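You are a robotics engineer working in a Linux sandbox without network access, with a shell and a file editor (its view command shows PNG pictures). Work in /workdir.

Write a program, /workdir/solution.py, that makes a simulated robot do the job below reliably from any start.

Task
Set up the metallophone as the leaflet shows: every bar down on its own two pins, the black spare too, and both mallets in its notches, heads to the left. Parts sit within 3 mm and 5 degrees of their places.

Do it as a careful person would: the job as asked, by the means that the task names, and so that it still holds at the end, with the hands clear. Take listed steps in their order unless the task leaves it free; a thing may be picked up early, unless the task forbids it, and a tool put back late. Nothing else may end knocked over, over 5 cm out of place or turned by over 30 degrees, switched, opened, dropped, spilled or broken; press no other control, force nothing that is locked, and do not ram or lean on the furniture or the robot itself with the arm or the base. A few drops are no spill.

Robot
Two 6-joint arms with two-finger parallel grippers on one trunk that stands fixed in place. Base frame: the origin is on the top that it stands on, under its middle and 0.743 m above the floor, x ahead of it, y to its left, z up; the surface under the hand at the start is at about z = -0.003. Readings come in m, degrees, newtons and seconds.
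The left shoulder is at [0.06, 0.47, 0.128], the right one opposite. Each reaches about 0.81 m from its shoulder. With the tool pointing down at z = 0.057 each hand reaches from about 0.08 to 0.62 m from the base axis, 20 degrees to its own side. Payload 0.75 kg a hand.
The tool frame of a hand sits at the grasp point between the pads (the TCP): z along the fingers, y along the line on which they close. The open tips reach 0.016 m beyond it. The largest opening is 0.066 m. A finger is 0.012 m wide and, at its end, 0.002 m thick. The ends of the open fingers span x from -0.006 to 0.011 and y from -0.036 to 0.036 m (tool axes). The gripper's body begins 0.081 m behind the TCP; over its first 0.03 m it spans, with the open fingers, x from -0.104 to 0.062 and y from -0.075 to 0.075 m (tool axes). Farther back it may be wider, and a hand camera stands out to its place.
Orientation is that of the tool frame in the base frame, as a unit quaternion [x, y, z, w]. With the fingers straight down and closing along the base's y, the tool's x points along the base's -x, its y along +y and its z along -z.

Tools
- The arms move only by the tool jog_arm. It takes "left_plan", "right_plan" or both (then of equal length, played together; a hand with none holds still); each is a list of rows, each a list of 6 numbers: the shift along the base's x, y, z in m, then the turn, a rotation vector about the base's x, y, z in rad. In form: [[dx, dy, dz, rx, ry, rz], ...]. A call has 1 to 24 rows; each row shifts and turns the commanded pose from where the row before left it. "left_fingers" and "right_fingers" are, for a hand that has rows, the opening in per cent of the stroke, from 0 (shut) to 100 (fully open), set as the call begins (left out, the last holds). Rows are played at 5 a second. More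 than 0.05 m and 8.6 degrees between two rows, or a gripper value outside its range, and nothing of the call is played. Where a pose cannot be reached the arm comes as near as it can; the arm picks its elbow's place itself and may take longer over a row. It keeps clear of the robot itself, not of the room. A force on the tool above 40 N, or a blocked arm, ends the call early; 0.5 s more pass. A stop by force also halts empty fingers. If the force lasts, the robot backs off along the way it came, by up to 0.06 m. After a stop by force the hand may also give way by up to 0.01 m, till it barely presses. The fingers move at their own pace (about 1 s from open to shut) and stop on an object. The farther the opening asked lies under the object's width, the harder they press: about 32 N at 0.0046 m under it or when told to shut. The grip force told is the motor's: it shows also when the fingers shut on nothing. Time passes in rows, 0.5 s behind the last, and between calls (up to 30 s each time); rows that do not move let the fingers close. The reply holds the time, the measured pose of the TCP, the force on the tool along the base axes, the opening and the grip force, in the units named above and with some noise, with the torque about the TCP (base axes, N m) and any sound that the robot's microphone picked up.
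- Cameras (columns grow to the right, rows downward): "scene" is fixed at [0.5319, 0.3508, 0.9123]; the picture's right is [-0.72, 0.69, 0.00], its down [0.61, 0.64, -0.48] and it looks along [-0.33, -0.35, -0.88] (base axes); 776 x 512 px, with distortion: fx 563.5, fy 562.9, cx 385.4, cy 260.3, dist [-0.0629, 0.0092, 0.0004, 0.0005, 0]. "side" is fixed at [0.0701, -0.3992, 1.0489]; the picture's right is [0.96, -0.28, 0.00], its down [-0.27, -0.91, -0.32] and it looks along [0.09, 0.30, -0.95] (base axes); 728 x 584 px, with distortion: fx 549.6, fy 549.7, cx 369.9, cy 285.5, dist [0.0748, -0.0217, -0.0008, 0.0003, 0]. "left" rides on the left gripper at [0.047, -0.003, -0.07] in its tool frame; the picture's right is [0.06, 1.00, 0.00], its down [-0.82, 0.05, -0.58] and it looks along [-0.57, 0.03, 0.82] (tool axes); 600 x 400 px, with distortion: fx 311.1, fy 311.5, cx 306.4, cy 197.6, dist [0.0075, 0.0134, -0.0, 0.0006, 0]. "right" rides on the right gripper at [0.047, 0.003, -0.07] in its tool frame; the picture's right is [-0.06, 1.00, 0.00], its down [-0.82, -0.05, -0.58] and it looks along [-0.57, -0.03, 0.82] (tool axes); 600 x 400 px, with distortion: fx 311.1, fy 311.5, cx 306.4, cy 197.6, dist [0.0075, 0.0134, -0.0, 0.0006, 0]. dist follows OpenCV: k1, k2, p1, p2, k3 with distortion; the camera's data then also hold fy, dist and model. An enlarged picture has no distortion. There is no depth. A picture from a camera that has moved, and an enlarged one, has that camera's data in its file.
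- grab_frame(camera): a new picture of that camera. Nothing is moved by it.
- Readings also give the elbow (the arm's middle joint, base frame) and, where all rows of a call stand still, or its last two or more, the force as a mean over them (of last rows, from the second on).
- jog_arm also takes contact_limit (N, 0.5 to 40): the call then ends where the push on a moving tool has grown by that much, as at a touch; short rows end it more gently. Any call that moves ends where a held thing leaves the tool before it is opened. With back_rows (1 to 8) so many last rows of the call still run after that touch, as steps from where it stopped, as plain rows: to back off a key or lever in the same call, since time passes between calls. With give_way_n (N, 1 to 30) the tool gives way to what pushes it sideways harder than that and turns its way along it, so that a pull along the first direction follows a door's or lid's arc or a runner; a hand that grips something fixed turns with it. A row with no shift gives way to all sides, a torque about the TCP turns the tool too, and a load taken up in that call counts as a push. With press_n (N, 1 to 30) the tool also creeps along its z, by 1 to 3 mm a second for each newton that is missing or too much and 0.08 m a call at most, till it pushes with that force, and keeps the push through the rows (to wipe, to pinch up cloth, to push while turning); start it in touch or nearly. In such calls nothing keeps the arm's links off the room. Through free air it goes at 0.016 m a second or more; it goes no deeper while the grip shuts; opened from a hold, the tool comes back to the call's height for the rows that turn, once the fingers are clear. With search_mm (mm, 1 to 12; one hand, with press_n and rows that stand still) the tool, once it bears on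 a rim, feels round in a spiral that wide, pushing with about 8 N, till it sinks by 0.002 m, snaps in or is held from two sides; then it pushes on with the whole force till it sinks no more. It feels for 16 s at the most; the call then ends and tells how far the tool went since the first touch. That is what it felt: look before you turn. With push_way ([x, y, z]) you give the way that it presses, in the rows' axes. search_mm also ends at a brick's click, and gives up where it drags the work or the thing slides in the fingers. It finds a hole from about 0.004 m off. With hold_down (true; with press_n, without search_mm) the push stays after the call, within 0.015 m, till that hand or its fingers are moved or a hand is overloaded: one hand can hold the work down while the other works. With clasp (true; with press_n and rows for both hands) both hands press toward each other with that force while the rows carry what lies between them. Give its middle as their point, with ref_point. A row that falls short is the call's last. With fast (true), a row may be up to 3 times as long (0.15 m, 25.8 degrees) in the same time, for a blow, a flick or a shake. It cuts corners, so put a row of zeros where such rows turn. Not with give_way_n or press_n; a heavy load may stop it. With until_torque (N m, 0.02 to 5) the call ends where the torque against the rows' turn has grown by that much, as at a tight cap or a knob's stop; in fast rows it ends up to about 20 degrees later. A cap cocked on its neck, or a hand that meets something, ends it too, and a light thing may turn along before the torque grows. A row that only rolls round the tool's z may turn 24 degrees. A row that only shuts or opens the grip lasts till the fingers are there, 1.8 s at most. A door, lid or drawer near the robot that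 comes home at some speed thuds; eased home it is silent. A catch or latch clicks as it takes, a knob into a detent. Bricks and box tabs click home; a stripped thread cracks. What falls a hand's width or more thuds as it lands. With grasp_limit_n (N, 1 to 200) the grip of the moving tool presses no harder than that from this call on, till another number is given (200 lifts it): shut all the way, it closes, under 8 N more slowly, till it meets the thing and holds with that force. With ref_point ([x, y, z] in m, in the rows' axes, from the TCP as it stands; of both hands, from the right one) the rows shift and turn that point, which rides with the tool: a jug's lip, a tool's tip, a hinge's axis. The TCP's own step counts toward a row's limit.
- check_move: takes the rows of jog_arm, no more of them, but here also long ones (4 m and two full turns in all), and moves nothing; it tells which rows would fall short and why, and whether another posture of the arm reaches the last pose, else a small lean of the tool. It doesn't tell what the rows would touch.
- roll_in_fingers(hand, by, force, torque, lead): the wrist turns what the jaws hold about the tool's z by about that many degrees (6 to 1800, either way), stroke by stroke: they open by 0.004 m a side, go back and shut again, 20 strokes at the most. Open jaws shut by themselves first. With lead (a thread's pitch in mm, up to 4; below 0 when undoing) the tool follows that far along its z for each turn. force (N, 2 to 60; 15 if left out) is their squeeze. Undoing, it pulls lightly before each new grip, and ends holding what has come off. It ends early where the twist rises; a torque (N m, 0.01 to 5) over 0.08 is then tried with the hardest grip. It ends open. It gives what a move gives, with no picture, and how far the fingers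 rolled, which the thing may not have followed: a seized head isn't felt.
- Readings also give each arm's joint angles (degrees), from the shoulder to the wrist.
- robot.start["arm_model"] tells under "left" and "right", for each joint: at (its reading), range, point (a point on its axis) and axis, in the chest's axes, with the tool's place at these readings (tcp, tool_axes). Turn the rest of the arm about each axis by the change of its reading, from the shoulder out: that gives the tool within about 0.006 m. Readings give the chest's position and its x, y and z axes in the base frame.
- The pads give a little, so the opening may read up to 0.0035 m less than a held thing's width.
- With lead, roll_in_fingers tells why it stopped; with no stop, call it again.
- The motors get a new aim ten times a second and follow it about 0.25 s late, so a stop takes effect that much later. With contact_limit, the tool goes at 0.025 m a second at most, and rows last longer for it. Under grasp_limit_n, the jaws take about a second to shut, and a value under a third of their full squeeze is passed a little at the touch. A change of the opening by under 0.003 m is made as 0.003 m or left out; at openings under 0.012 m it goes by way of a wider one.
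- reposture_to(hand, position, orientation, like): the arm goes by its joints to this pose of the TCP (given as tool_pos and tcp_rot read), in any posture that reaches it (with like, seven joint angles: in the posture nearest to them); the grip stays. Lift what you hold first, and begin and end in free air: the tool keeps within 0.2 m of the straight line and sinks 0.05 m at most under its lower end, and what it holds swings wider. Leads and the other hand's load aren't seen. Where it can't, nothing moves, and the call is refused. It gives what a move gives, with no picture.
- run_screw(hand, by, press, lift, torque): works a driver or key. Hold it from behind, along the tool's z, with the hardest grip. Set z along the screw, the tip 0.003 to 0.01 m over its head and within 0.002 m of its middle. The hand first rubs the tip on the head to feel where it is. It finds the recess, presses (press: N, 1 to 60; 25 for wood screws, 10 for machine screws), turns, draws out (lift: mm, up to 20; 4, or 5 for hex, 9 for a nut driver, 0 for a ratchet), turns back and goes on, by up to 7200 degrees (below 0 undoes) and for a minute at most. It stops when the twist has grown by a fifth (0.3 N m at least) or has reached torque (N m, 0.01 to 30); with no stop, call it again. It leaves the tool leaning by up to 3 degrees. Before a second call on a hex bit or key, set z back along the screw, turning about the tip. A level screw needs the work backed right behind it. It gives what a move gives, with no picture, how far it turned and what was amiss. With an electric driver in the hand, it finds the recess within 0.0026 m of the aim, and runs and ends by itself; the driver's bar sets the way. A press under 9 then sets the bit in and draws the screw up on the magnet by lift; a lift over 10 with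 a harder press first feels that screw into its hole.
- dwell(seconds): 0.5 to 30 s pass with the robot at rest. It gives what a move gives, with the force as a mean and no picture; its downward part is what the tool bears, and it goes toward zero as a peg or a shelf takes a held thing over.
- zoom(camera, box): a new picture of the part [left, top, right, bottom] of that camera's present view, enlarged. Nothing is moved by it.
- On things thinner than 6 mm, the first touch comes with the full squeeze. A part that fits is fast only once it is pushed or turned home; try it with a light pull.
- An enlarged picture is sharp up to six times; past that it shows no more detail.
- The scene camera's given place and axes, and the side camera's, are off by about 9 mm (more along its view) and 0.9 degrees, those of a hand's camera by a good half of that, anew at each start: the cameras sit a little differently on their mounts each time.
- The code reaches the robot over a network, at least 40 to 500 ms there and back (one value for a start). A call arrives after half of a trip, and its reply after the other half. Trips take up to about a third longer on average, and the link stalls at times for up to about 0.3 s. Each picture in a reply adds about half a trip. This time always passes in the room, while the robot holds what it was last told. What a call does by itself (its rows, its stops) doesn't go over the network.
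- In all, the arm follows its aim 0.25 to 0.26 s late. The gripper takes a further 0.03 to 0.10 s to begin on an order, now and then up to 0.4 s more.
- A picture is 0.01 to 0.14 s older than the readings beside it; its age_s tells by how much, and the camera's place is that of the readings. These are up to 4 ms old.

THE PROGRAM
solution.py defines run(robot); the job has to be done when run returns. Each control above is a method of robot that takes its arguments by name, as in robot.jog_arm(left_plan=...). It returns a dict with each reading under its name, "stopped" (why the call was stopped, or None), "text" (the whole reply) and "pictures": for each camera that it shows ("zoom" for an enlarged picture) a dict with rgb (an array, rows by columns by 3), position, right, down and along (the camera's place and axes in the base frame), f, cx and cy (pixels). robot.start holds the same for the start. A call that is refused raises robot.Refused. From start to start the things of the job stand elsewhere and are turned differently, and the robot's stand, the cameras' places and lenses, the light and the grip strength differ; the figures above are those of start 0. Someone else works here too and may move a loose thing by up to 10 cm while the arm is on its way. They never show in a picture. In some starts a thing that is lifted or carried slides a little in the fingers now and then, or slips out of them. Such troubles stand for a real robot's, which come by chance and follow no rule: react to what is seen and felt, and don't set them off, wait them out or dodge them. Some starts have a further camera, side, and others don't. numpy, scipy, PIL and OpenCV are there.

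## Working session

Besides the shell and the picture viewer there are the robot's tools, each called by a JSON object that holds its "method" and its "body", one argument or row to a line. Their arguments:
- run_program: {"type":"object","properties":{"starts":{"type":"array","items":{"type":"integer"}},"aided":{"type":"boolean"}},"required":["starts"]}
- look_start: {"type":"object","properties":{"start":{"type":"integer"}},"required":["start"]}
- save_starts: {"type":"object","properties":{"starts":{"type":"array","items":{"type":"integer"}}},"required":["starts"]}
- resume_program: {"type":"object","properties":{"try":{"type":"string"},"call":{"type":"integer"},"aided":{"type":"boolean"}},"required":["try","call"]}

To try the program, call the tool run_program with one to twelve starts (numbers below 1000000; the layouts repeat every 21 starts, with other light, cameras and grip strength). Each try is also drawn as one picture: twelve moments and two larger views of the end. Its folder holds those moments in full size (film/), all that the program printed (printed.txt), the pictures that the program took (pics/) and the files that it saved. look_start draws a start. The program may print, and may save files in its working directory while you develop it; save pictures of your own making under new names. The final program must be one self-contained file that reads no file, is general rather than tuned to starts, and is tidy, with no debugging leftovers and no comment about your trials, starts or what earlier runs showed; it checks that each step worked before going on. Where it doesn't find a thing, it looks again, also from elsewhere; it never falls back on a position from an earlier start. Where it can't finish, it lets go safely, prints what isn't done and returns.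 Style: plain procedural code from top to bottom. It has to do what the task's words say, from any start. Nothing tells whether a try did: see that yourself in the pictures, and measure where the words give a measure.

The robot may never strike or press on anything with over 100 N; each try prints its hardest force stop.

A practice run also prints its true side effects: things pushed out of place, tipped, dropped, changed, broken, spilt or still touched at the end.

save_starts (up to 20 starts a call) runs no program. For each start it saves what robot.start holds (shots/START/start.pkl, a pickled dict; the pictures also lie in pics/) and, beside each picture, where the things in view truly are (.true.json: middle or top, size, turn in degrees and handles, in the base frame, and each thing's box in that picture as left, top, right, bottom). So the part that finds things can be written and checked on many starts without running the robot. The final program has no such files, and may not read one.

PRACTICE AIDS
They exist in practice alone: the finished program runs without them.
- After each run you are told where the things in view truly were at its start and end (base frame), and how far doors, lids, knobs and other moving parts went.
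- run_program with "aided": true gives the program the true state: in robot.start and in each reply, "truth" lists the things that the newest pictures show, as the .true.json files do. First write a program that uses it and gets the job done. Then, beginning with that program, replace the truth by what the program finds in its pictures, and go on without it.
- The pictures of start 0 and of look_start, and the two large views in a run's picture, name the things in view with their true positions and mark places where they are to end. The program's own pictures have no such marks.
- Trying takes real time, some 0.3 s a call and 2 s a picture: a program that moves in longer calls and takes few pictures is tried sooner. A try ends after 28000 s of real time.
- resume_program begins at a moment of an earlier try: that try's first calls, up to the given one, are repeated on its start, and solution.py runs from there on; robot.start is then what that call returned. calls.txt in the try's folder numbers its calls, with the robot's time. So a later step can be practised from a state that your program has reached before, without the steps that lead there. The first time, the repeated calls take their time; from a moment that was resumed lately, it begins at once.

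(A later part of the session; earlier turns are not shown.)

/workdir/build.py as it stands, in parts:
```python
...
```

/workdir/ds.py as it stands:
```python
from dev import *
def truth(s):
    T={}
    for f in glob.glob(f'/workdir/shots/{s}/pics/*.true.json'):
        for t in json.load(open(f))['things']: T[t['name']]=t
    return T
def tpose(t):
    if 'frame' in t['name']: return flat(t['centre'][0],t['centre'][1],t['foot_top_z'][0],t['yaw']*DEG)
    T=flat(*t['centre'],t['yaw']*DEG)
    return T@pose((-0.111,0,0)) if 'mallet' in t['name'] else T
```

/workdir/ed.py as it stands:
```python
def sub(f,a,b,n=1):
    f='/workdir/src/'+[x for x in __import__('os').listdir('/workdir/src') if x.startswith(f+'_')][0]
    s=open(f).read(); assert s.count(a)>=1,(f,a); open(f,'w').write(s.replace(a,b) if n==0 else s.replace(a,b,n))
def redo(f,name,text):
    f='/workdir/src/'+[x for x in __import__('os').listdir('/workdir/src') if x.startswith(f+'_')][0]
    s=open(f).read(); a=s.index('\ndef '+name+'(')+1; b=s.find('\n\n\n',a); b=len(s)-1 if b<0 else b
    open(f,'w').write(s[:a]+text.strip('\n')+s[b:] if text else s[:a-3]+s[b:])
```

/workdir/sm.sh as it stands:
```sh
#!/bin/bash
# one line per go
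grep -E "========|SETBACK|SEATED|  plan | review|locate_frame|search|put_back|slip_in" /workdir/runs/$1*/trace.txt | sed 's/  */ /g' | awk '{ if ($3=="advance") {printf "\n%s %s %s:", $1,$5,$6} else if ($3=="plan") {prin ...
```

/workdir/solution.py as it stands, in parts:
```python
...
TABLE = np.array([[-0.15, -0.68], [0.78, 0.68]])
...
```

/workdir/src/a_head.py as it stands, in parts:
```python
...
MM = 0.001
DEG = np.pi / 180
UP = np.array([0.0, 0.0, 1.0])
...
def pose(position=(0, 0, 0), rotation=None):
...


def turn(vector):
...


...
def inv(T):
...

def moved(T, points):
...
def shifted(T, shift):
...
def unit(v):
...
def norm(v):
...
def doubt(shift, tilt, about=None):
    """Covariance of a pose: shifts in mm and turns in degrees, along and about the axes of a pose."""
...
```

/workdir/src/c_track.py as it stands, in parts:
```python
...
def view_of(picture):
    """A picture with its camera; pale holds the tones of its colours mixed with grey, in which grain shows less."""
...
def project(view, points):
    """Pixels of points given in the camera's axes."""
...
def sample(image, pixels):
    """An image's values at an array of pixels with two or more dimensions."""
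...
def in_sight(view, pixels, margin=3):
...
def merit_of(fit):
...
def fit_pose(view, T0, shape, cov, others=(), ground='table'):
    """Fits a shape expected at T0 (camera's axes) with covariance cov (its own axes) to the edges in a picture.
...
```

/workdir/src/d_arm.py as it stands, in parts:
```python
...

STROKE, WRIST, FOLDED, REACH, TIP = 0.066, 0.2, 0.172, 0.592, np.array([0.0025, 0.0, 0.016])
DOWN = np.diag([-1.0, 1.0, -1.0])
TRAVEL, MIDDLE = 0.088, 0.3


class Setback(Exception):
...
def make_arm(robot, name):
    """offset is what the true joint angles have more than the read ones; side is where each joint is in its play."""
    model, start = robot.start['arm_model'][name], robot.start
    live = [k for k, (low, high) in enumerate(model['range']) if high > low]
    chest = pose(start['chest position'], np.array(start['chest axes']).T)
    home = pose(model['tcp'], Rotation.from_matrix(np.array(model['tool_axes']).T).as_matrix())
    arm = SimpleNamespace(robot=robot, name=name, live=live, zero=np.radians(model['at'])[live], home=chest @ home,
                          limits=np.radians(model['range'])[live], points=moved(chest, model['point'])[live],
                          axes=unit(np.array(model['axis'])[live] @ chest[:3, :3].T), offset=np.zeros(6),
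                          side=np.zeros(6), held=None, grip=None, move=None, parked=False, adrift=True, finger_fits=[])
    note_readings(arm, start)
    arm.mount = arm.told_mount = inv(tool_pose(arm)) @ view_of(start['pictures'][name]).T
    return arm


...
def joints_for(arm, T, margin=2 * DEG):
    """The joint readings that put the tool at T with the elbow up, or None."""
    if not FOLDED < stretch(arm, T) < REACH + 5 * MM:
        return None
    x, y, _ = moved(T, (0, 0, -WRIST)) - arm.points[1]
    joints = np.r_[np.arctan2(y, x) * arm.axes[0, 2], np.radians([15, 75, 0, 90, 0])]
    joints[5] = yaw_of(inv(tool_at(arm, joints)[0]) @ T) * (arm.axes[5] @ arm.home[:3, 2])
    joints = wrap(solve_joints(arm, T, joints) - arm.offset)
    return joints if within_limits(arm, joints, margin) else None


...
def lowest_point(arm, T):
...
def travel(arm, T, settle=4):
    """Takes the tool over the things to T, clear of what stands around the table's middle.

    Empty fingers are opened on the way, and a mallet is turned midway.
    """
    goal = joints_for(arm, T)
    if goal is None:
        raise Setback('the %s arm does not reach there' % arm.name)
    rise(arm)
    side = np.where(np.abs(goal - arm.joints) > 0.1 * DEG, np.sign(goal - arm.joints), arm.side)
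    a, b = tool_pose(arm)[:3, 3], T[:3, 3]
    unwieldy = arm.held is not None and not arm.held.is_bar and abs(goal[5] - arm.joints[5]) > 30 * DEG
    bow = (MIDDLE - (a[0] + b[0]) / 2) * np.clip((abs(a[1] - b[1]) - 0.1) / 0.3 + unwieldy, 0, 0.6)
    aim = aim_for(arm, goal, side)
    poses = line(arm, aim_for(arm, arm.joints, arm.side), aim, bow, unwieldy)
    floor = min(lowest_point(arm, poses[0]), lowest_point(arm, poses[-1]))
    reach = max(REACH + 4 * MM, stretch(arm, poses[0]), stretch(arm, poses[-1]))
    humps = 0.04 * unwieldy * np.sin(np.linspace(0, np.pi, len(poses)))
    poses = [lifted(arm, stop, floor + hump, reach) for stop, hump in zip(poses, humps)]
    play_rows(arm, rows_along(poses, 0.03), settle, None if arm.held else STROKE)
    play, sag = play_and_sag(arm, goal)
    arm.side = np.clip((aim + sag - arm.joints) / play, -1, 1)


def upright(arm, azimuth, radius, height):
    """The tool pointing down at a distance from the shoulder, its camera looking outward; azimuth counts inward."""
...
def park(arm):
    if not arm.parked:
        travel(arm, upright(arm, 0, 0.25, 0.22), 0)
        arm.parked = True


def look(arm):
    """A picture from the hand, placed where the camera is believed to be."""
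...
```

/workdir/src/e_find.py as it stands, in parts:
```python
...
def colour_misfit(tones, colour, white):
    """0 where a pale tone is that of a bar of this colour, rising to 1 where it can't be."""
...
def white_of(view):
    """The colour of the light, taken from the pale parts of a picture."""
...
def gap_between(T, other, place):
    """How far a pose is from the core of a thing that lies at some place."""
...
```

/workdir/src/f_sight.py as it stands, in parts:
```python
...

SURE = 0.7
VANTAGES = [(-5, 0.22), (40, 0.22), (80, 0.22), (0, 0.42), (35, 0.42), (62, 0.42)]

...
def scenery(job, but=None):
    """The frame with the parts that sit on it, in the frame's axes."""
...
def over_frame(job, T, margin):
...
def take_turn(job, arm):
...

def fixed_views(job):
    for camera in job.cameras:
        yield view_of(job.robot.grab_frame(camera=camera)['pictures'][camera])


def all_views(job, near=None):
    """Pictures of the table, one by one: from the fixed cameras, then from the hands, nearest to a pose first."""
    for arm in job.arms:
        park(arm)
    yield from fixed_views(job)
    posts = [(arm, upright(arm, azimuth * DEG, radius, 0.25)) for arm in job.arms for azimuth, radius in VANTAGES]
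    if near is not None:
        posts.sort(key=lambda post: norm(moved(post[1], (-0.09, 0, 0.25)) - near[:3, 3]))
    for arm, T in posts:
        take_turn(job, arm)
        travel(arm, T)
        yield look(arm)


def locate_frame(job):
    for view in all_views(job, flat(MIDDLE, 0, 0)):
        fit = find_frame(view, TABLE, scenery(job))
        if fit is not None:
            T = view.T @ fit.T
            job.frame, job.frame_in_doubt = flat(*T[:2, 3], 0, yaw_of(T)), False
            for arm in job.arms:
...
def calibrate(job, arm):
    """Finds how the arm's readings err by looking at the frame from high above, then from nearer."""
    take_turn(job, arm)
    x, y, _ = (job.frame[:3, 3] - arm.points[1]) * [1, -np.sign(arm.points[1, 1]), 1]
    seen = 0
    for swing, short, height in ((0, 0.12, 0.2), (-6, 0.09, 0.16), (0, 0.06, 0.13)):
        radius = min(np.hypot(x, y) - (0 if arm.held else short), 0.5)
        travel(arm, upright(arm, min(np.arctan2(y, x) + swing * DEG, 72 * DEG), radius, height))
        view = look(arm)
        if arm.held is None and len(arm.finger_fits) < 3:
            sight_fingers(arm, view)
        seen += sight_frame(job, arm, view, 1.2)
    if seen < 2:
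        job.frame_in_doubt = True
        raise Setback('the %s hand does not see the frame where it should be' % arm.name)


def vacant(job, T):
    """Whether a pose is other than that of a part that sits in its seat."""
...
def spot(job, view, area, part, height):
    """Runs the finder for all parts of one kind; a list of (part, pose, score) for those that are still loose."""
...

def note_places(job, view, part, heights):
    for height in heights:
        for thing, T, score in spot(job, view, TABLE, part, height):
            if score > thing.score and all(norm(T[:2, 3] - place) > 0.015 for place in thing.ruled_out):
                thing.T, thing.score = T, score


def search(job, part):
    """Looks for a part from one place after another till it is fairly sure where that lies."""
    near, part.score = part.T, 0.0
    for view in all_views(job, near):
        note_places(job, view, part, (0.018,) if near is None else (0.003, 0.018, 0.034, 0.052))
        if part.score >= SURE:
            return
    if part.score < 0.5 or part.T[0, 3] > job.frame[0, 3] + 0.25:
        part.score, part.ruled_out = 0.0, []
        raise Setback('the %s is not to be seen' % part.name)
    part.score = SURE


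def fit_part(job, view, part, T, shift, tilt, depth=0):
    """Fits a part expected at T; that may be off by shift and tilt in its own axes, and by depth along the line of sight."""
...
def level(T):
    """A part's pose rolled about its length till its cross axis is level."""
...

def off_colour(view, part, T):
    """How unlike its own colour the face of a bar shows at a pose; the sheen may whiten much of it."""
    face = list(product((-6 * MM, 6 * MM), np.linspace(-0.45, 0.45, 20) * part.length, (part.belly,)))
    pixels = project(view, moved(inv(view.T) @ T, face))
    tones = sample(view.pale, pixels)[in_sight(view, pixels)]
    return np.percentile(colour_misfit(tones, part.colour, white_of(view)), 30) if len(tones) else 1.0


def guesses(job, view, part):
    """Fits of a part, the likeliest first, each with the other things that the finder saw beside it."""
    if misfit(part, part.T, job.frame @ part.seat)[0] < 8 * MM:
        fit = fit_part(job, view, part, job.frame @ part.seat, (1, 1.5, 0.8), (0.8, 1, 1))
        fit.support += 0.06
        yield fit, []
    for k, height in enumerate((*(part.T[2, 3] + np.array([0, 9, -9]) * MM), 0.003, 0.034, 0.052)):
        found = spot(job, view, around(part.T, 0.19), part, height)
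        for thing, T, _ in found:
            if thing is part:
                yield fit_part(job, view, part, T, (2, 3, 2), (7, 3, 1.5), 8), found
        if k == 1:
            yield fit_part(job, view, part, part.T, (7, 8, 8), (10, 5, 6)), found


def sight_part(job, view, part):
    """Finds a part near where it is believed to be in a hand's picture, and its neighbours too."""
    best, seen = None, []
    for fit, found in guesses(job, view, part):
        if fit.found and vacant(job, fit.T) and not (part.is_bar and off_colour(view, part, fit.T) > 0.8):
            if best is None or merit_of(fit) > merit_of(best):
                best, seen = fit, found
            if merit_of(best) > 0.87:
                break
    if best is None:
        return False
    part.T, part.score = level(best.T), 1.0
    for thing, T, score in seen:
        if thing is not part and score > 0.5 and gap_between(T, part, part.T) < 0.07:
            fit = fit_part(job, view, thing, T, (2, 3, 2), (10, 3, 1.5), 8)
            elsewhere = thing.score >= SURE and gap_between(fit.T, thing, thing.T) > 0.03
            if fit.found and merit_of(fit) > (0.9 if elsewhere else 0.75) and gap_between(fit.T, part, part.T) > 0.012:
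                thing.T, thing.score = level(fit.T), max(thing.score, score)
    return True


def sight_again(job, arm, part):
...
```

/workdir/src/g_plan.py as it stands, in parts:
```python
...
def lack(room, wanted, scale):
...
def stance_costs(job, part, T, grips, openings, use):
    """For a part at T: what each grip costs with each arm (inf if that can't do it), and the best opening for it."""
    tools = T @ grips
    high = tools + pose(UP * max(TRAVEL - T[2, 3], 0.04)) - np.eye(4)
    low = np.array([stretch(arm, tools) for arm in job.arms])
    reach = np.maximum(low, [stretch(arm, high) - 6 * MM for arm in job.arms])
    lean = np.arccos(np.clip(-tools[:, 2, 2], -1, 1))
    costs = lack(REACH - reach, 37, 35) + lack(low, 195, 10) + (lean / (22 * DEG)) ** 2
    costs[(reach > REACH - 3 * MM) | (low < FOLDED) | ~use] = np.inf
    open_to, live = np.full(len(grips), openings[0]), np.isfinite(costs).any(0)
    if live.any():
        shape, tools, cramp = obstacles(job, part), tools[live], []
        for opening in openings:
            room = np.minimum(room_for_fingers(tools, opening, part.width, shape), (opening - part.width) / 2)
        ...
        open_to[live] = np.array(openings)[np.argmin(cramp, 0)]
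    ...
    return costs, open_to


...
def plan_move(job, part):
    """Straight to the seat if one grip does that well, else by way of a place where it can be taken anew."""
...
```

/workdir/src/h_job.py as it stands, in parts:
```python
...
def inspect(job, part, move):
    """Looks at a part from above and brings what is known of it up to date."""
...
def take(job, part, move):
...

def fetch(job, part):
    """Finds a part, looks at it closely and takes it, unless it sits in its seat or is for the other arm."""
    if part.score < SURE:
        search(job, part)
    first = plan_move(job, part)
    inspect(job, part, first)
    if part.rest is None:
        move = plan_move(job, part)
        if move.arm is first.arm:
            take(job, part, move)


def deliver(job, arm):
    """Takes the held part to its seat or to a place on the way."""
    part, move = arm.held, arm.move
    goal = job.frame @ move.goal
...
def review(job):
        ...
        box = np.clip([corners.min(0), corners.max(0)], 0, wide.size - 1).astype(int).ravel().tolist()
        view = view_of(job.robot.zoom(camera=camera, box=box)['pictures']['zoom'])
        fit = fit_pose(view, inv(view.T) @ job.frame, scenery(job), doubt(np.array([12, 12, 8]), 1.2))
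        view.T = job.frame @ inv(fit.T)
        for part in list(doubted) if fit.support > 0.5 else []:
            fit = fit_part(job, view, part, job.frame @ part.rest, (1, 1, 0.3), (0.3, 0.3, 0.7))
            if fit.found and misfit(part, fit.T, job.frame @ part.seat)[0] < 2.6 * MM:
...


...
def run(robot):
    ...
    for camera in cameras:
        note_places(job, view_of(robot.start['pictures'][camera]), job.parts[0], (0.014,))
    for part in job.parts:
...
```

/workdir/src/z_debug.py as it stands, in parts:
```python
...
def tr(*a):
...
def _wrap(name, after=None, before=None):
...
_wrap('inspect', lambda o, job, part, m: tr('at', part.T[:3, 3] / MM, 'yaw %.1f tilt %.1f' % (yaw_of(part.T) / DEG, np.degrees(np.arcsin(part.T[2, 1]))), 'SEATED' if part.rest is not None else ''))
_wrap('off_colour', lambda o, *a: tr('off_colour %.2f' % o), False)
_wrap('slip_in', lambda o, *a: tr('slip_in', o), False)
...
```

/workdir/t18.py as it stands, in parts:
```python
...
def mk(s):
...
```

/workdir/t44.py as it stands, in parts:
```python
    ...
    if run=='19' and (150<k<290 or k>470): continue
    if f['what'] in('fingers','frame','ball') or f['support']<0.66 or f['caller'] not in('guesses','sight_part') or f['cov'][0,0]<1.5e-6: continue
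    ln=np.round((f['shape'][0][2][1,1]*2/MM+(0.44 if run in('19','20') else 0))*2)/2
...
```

```bash
cd /workdir && python3 - <<'E'
from ed import *
sub('d','''STROKE, WRIST, FOLDED, REACH, TIP = 0.066, 0.2, 0.172, 0.592, np.array([0.0025, 0.0, 0.016])''',
'''STROKE, TIP = 0.066, np.array([0.0025, 0.0, 0.016])
LINK, WRIST, FOLDED, REACH, ELBOW_ROOM = 0.303, 0.2, 0.172, 0.592, 0.028''')
redo('d','stretch','''
def wrist_of(arm, T):
    """The way from the shoulder to the wrist, for one tool pose or an array of them."""
    return T[..., :3, 3] - WRIST * T[..., :3, 2] - arm.points[1]


def stretch(arm, T):
    return norm(wrist_of(arm, T))


def elbow_out(arm, T):
    """How far the elbow of a folded arm swings out beyond the robot's side, where a wall may be."""
    wrist = wrist_of(arm, T)
    slope = np.arcsin(unit(wrist)[..., 2]) + np.arccos(np.minimum(norm(wrist) / (2 * LINK), 1))
    return LINK * np.minimum(np.cos(slope), 0) * unit(wrist[..., :2])[..., 1] * np.sign(arm.points[1, 1])
''')
sub('d','x, y, _ = moved(T, (0, 0, -WRIST)) - arm.points[1]','x, y, _ = wrist_of(arm, T)')
redo('d','lifted','''
def lifted(arm, T, height=TRAVEL, like=()):
    """A tool pose raised till the hand and its load are at a height.

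    It gives way to or from the shoulder, so that the arm is no more stretched or folded than is safe or than at some poses.
    """
    reach = max([REACH + 4 * MM] + [stretch(arm, other) for other in like])
    room = max([ELBOW_ROOM + 6 * MM] + [elbow_out(arm, other) for other in like or [T]])
    T = shifted(T, UP * max(height - lowest_point(arm, T), 0))
    outward = unit(wrist_of(arm, T) * [1, 1, 0]) * MM
    while stretch(arm, T) > reach and T[2, 3] < arm.points[1, 2] + 0.3:
        T = shifted(T, -outward)
    while elbow_out(arm, T) > room:
        T = shifted(T, outward)
    return T
''')
sub('d','''    reach = max(REACH + 4 * MM, stretch(arm, poses[0]), stretch(arm, poses[-1]))
''','')
sub('d','lifted(arm, stop, floor + hump, reach)','lifted(arm, stop, floor + hump, (poses[0], poses[-1]))')
redo('d','upright','''
def stance(arm, azimuth, radius, height, lean=0.0):
    """The tool pointing down at a distance from the shoulder, its camera looking outward; azimuth counts inward."""
    way = -np.sign(arm.points[1, 1]) * azimuth
    x, y, _ = arm.points[1] + radius * np.array([np.cos(way), np.sin(way), 0])
    return pose((x, y, height), turn(UP * way) @ turn((0, lean, 0)) @ DOWN)
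''')
sub('d','upright(arm, 0, 0.25, 0.22)','stance(arm, 7 * DEG, 0.27, 0.22)')
sub('f','upright(arm, min','stance(arm, min')
sub('g','''    costs[(reach > REACH''','''    costs += [lack(ELBOW_ROOM - elbow_out(arm, high), 0, 12) for arm in job.arms]
    costs[(reach > REACH''')
sub('f','VANTAGES = [(-5, 0.22), (40, 0.22), (80, 0.22), (0, 0.42), (35, 0.42), (62, 0.42)]','VANTAGES = [(15, 0.32), (35, 0.22), (78, 0.24), (52, 0.39)]')
redo('f','fixed_views','''
def aligned(job, view):
    """A picture from afar, its camera placed so that the frame is where it is believed to be."""
    if not job.frame_in_doubt:
        fit = fit_pose(view, inv(view.T) @ job.frame, scenery(job), doubt(10, 1.0, inv(job.frame) @ view.T))
        if fit.support > 0.5 and fit.count > 40:
            view.T = job.frame @ inv(fit.T)
    return view
''')
redo('f','all_views','''
def all_views(job, near=None):
    """Pictures of the table, one by one: from the fixed cameras, then from the hands, nearest to a pose first.

    A post that the arm doesn't get to is not tried again.
    """
    for arm in job.arms:
        park(arm)
    for camera in job.cameras:
        yield view_of(job.robot.grab_frame(camera=camera)['pictures'][camera])
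    posts = [(arm, post, stance(arm, post[0] * DEG, post[1], 0.25, 28 * DEG)) for arm in job.arms for post in arm.posts]
    if near is not None:
        posts.sort(key=lambda entry: norm(entry[2][:2, 3] - near[:2, 3]))
    for arm, post, T in posts:
        take_turn(job, arm)
        arm.posts.remove(post)
        travel(arm, T)
        arm.posts.append(post)
        yield look(arm)
''')
sub('d','finger_fits=[])','finger_fits=[],\n                          posts=list(POSTS))')
sub('f','VANTAGES = [(15, 0.32), (35, 0.22), (78, 0.24), (52, 0.39)]\n','')
sub('d','TRAVEL, MIDDLE = 0.088, 0.3\n','TRAVEL, MIDDLE = 0.088, 0.3\nPOSTS = [(15, 0.32), (35, 0.22), (78, 0.24), (52, 0.39)]\n')
redo('f','note_places','''
def note_places(job, view, part, heights):
    """Keeps the best place seen so far for each part; all but the first height are tried for this part alone."""
    for height in heights:
        for thing, T, score in spot(job, view, TABLE, part, height):
            score -= 0 if height == heights[0] else 0.05 if thing is part else 1
            if score > thing.score and all(norm(T[:2, 3] - place) > 0.015 for place in thing.ruled_out):
                thing.T, thing.score = T, score
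''')
sub('f','note_places(job, view, part, (0.018,) if near is None else (0.003, 0.018, 0.034, 0.052))','note_places(job, aligned(job, view), part, HEIGHTS if part.ruled_out or part.missed else HEIGHTS[:1])')
sub('f','SURE = 0.7\n','SURE, HEIGHTS = 0.7, (0.018, 0.003, 0.034, 0.052)\n')
sub('f',', 0.003, 0.034, 0.052)):',', *HEIGHTS[1:])):')
sub('f','''        part.score, part.ruled_out = 0.0, []
''','''        part.score, part.ruled_out = 0.0, [np.zeros(2)]
''')
redo('f','off_colour','''
def worth(job, view, part, fit):
    """How well a fit stands for a loose part. A bar's face has to show its colour, sheen or not, and no stray marks."""
    if not fit.found or not vacant(job, fit.T):
        return 0.0
    if not part.is_bar:
        return merit_of(fit)
    along = np.arange(4 * MM - part.length / 2, part.length / 2 - 4 * MM, MM)
    face = np.stack(np.broadcast_arrays(np.array([-7.2, -1.5, 1.5, 7.2]) * MM, along[:, None], part.belly), -1)
    pixels = project(view, moved(inv(view.T) @ fit.T, face))
    seen = in_sight(view, pixels).all(1)
    left, one, two, right = np.moveaxis(sample(view.pale, pixels)[seen], 1, 0)
    if seen.sum() < 20 or np.percentile(colour_misfit(np.r_[left, right], part.colour, white_of(view)), 30) > 0.8:
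        return 0.0
    marks = np.maximum(norm(one - (left + right) / 2), norm(two - (left + right) / 2)) - norm(left - right) > 0.25
    reach = np.abs(along[seen])
    bare = (reach > 0.011) & (np.abs(reach - part.keys[1, 1]) > (0.022 if over_frame(job, fit.T, 0) else 0.006))
    return merit_of(fit) - 0.25 * (np.sum(marks & bare) > 2)
''')
redo('f','sight_part','''
def sight_part(job, view, part):
    """Finds a part near where it is believed to be in a hand's picture, and its neighbours too."""
    best, most, seen = None, 0.64, []
    for fit, found in guesses(job, view, part):
        merit = worth(job, view, part, fit)
        if merit > most:
            best, most, seen = fit, merit, found
        if most > 0.87:
            break
    if best is None:
        return False
    part.T, part.score = level(best.T), 1.0
    for thing, T, score in seen:
        if thing is not part and score > 0.5 and gap_between(T, part, part.T) < 0.07:
            fit = fit_part(job, view, thing, T, (2, 3, 2), (10, 3, 1.5), 8)
            elsewhere = thing.score >= SURE and gap_between(fit.T, thing, thing.T) > 0.03
            if worth(job, view, thing, fit) > (0.9 if elsewhere else 0.75) and gap_between(fit.T, part, part.T) > 0.012:
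                thing.T, thing.score = level(fit.T), max(thing.score, score)
    return True
''')
redo('h','fetch','''
def fetch(job, part):
    """Finds a part, looks at it closely and takes it, unless it sits in its seat."""
    if part.score < SURE:
        search(job, part)
    move = plan_move(job, part)
    for _ in range(3):
        arm, expected = move.arm, part.T
        inspect(job, part, move)
        if part.rest is not None:
            return
        move = plan_move(job, part)
        if move.arm is arm and norm(part.T[:2, 3] - expected[:2, 3]) < 0.05:
            return take(job, part, move)
''')
sub('z',"_wrap('off_colour', lambda o, *a: tr('off_colour %.2f' % o), False)","_wrap('worth', lambda o, *a: tr('worth %.2f' % o), False)")
sub('h','''        view = view_of(job.robot.zoom(camera=camera, box=box)['pictures']['zoom'])
        fit = fit_pose(view, inv(view.T) @ job.frame, scenery(job), doubt(np.array([12, 12, 8]), 1.2))
        view.T = job.frame @ inv(fit.T)
        for part in list(doubted) if fit.support > 0.5 else []:
''','''        view = aligned(job, view_of(job.robot.zoom(camera=camera, box=box)['pictures']['zoom']))
        for part in list(doubted):
''')
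E
sed -i 's/+(.!%.0f.%(1000\*room/+("e%.0f"%(1000*elbow_out(m.arm,above(m.arm,p.T@m.grip))) if elbow_out(m.arm,above(m.arm,p.T@m.grip))>0.03 else "")&/' t18.py
(python3 t18.py 0 11 > o1.txt) & (python3 t18.py 11 21 > o2.txt); wait; cat o1.txt o2.txt
```

```text
0 16s L6>R2 L2e33 R5/10,10 L3 R3 L4/10,10 R3 L7/30,30 R3 L8>R3 R3 R3 L8/10,10>R3 R3 R2/12,0 R2
1 18s L1 L7>R2/10,10 R4e32 L8>R4 R3 L5/10,10e34 R3 L3 R3 L3 R7/30,30e34!14 R5/10,10 L3 R8>L4 R2/12,0 R2/12,0
2 13s L3/20,20 L2 R9/10,10>L4 L3 R8/30,30 L3 R4/10,10e30 L3 R3 L3 R4/10,10 R3 L8>R3 R3 L2 L2
3 17s L1 L7>R2 R4 L6/20,20 R3 L3 R3 L3 R3 L3 R5/20,20 R8>L3 L3 R8>L3 L2 L2
4 23s L1 L7/10,10>R2 R4 L9/10,10>R4 R3 L9/10,10>R3 R3 L8/10,10>R3 R3 L4 R3 R3 L3 R4/10,10 R3/24,0 R2/16,16
5 18s L6>R1 L2 R4 L4 R3 L4/10,10 R3 L8/30,30 R3 L8/10,10>R3 R3 R3 L8/10,10>R3 R3 R1 R1
6 17s L6/30,30 L2/10,10 R9/10,10>e34L4 L3 R3 L5/20,20 R3 L3 R3 L8>R4 R6/20,20e33 R3 L9/10,10>e34R3 R3 R1 R2
7 12s L5/30,30 L2/10,10 R9/10,10e34 L3 R3 L4/10,10 R3 L4 R3 L8>R3 R5/20,20 R3 L8/10,10>R3 R3 L2/10,16 R3/16,10
8 15s L4/20,20 L2 R9/10,10>L4 L3 R8>L3 L3 R8/30,30 L3 R4 L3 R5/20,20 R3 L7/30,30 R3 L2/12,0 L2
9 6s L1 L3 R4 L3 R3 L3 R3 L3 R4/10,10 L3 R4/10,10e31 R5/20,20 L3 R8>L3 L2/16,10 L2/10,10
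10 24s L4/20,20 L2 R8>L4 L3 R8>L3 L4/10,10e32 R5/10,10 L3 R3 L4 R3 R9/7,7>R3 L8>e33R3 R3 L1 L2
11 21s L6>R1 L2 R8>L4 L3 R8/30,30 L5e34 R3 L4/10,10 R3 L5/20,20 R3 R9/7,7>R3 L8>R3 R3 L3/24,0 L2/16,10
12 12s L5/20,20 L2/10,10e31 R6/20,20 L3 R3 L4/10,10e34 R3 L3 R3 L8>R3 R3 R3 L8/10,10>R3 R3 R2/12,0 R2
13 12s L8/30,30 L2 R6/20,20 L3 R4/10,10 L4/10,10e33 R3 L3 R3 L8>R3 R3 R3 L8/10,10>e31R3 R3 R2/16,10 R2/10,10
14 23s L6/10,10>R1 L2 R4 L3 R3 L3 R3 L8/10,10>R3 R3 L8/10,10>R3 R3 R3 L8/10,10>R3 R3 R2/12,0 R1
15 24s L1 L7>R2 R4 L8>R3 R3 L8>R3 R3 L4 R3 L3 R3 R9/7,7>R3 L3 R5/20,20 R2/12,0 R2/12,0
16 25s L1 L2 R8>L4 L3 R8>L3 L19/30,30@-54e32!8 R8>L3 L3 R4/10,10 L3 R4/10,10 R3 L3 R3 L2 L2
17 14s L2/10,10 L2 R8>L4 L3 R8>L3 L6/20,20e33 R9/30,30 L3 R3 L3 R3 R3 L4/10,10e33 R3 L2 L2
18 17s L5/30,30 L4/20,20 R8>L4 L3 R4/10,10 L5/20,20 R3 L3 R3 L5/10,10 R3 R9/7,7>R3 L9/20,20>R3 R3 L2/10,10 R2/12,0
19 17s L6>R1 L2e33 R4 L3 R3 L5/20,20e34 R3 L4/10,10 R3 L8>R3 R9/30,30!9 R3 L8/10,10>e34R3 R3 R1 R1
20 8s L5/20,20 L2/10,10 R6/20,20 L5/20,20 R3 L3 R3 L4e34 R3 L6/20,20 R3 R3 L8>e33R3 R3 L3 L4
```

```bash
cd /workdir && python3 - <<'E'
from ed import *
redo('f','note_places','''
def note_places(job, view, part):
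    """Keeps the best place seen so far for each part; heights other than the racks' are tried for this part alone."""
    for height in HEIGHTS:
        for thing, T, score in spot(job, view, TABLE, part, height):
            score -= 0 if height == HEIGHTS[0] else 0.05 if thing is part else 1
            if score > thing.score and all(norm(T[:2, 3] - place) > 0.015 for place in thing.ruled_out):
                thing.T, thing.score = T, score
        if part.score >= SURE:
            return
''')
sub('f',', part, HEIGHTS if part.ruled_out or part.missed else HEIGHTS[:1])',', part)')
sub('f','0.0, [np.zeros(2)]','0.0, []')
sub('h','job.parts[0], (0.014,))','job.parts[0])')
E
cat > t45.py <<'E'
from t18 import *
job=mk(16)
for a in job.arms:
    for az,r in POSTS:
        T=stance(a,az*DEG,r,0.25,28*DEG); print(a.name,az,r,joints_for(a,T,-20*DEG)/DEG,round(stretch(a,T),3),round(elbow_out(a,T),3))
E
python3 t45.py
```

```text
left 15 0.32 [ 15.008  10.691  76.55    0.001 120.801  -0.04 ] 0.51 -0.0
left 35 0.22 [ 35.009  -8.618 100.023   0.002 116.636  -0.04 ] 0.433 -0.0
left 78 0.24 [ 78.009  -4.866  95.972   0.002 116.936  -0.04 ] 0.448 -0.0
left 52 0.39 [ 52.008  27.058  51.771   0.002 129.213  -0.04 ] 0.569 -0.0
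right 15 0.32 [ 15.001  10.697  76.542   0.002 120.801  -0.044] 0.51 -0.0
right 35 0.22 [ 35.002  -8.613 100.022   0.003 116.632  -0.043] 0.433 -0.0
right 78 0.24 [ 78.001  -4.861  95.969   0.002 116.932  -0.043] 0.448 -0.0
right 52 0.39 [ 52.     27.068  51.754   0.001 129.218  -0.044] 0.569 -0.0
```

```bash
cd /workdir && python3 - <<'E'
from ed import *
sub('d','POSTS = [(15, 0.32), (35, 0.22), (78, 0.24), (52, 0.39)]','POSTS = [(15, 0.32, 0.25, 24), (35, 0.22, 0.25, 28), (78, 0.24, 0.25, 28), (52, 0.41, 0.25, 18)]')
redo('d','stance','''
def stance(arm, azimuth, radius, height, lean=0):
    """The tool at a distance from the shoulder, its camera looking outward; azimuth (inward) and lean are in degrees."""
    way = -np.sign(arm.points[1, 1]) * azimuth * DEG
    x, y, _ = arm.points[1] + radius * np.array([np.cos(way), np.sin(way), 0])
    return pose((x, y, height), turn(UP * way) @ turn((0, lean * DEG, 0)) @ DOWN)
''')
sub('d','stance(arm, 7 * DEG,','stance(arm, 7,')
sub('f','stance(arm, post[0] * DEG, post[1], 0.25, 28 * DEG)','stance(arm, *post)')
sub('f','min(np.arctan2(y, x) + swing * DEG, 72 * DEG)','min(np.arctan2(y, x) / DEG + swing, 72)')
E
python3 build.py debug None 10 021@67
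```

```text
1763 lines
```

{"method": "resume_program", "body": {
  "try": "021_start16",
  "call": 67
}}

```text
start 16: the program ran to its end; ended at 1617 s after 646 calls; force stops 1, the hardest at 61 N; side effects: none; picture: runs/022_start16/film.png
truly, at the start (base frame, m): metallophone frame middle [0.229, 0.093, 0.024], turned -86.0 degrees; long red bar middle [0.283, 0.468, 0.013], turned 4.0 degrees; long orange bar middle [0.177, -0.264, 0.013], turned 6.0 degrees; long yellow bar middle [0.418, 0.478, 0.013], turned 4.0 degrees; long green bar middle [0.356, -0.245, 0.013], turned 6.0 degrees; long teal bar middle [0.193, 0.461, 0.013], turned 4.0 degrees; long blue bar middle [0.267, -0.254, 0.013], turned 6.0 degrees; long purple bar middle [0.463, 0.482, 0.013], turned 4.0 degrees; short red bar middle [0.311, -0.249, 0.013], turned 6.0 degrees; short orange bar middle [0.328, 0.471, 0.013], turned 4.0 degrees; short yellow bar middle [0.132, -0.269, 0.013], turned 6.0 degrees; short green bar middle [0.401, -0.24, 0.013], turned 6.0 degrees; short teal bar middle [0.238, 0.464, 0.013], turned 4.0 degrees; short blue bar middle [0.222, -0.259, 0.013], turned 6.0 degrees; spare black bar middle [0.373, 0.475, 0.013], turned 4.0 degrees; ball mallet middle [0.412, 0.142, 0.016], turned -78.0 degrees
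truly, at the end (base frame, m): metallophone frame middle [0.229, 0.094, 0.024], turned -86.0 degrees; long red bar middle [0.243, 0.258, 0.041], turned -86.0 degrees; long orange bar middle [0.244, 0.231, 0.041], turned -86.0 degrees; long yellow bar middle [0.248, 0.204, 0.041], turned -86.0 degrees; long green bar middle [0.25, 0.177, 0.041], turned -87.0 degrees; long teal bar middle [0.252, 0.15, 0.041], turned -86.0 degrees; long blue bar middle [0.253, 0.123, 0.041], turned -86.0 degrees; long purple bar middle [0.257, 0.097, 0.041], turned -86.0 degrees; short red bar middle [0.259, 0.07, 0.041], turned -86.0 degrees; short orange bar middle [0.259, 0.043, 0.041], turned -85.0 degrees; short yellow bar middle [0.262, 0.015, 0.041], turned -85.0 degrees; short green bar middle [0.263, -0.011, 0.041], turned -86.0 degrees; short teal bar middle [0.266, -0.038, 0.041], turned -85.0 degrees; short blue bar middle [0.269, -0.065, 0.041], turned -85.0 degrees; spare black bar middle [0.342, -0.01, 0.021], turned -175.0 degrees; ball mallet middle [0.155, 0.087, 0.023], turned -85.0 degrees
Setback: the long orange bar is not where it was seen
Setback: the fingers did not get hold of the long teal bar
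Setback: the left arm was stopped: stopped in row 1 (left hand): the force on the tool passed its limit at 61 N (the readings are from after the stop); the commanded pose is now the measured one
Setback: the fingers did not get hold of the long teal bar
Setback: the frame is not where it was
Setback: the frame is not where it was
Setback: the frame is not where it was
Setback: the frame is not where it was
Setback: the frame is not where it was
Setback: the left arm does not reach there
The metallophone is set up.
setbacks 10 calls 713 pics 223 robot time 1614 real 1857
```

```bash
cd /workdir && ./sm.sh 022
```

```text
67 long orange: L+ [69 long orange bar is not where it was seen]
69 long orange: search R+> R+>
89 long orange: L+ L+ inT OK
116 long yellow: L+ L+ inT OK
139 long green: R+> R+>
158 long green: L+ L+ inT OK
185 long teal: L- L- [199 fingers did not get hold of the long teal bar]
199 long teal: L- L- [209 left arm was stopped: stopped in row 1 (left hand): the force]
209 long teal: L- L- [222 fingers did not get hold of the long teal bar]
222 long teal: L- L- inT OK
250 long blue: R+> R+>
270 long blue: L- L- inT OK
298 long purple: L- L- inT OK
321 short red: R- R- inF inT OK
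357 short orange: L- L- inT OK
382 short yellow: R+ R+ inT OK
408 short green: R+ R+ inT OK
437 short teal: L- L- inT OK
463 short blue: R+ R+ inT OK
489 first mallet: search L+ L+ inT
516 first mallet: L+ OK
518 second mallet: L+ L+ [529 frame is not where it was]
529 second mallet: locate_frame [549 frame is not where it was]
549 second mallet: put_back locate_frame search L+ L+ [595 frame is not where it was]
595 second mallet: locate_frame [616 frame is not where it was]
616 second mallet: put_back locate_frame search L+ L+ [651 frame is not where it was]
651 second mallet: locate_frame inT [685 left arm does not reach there]
685 second mallet: L+ L+ inT OK review locate_frame
```

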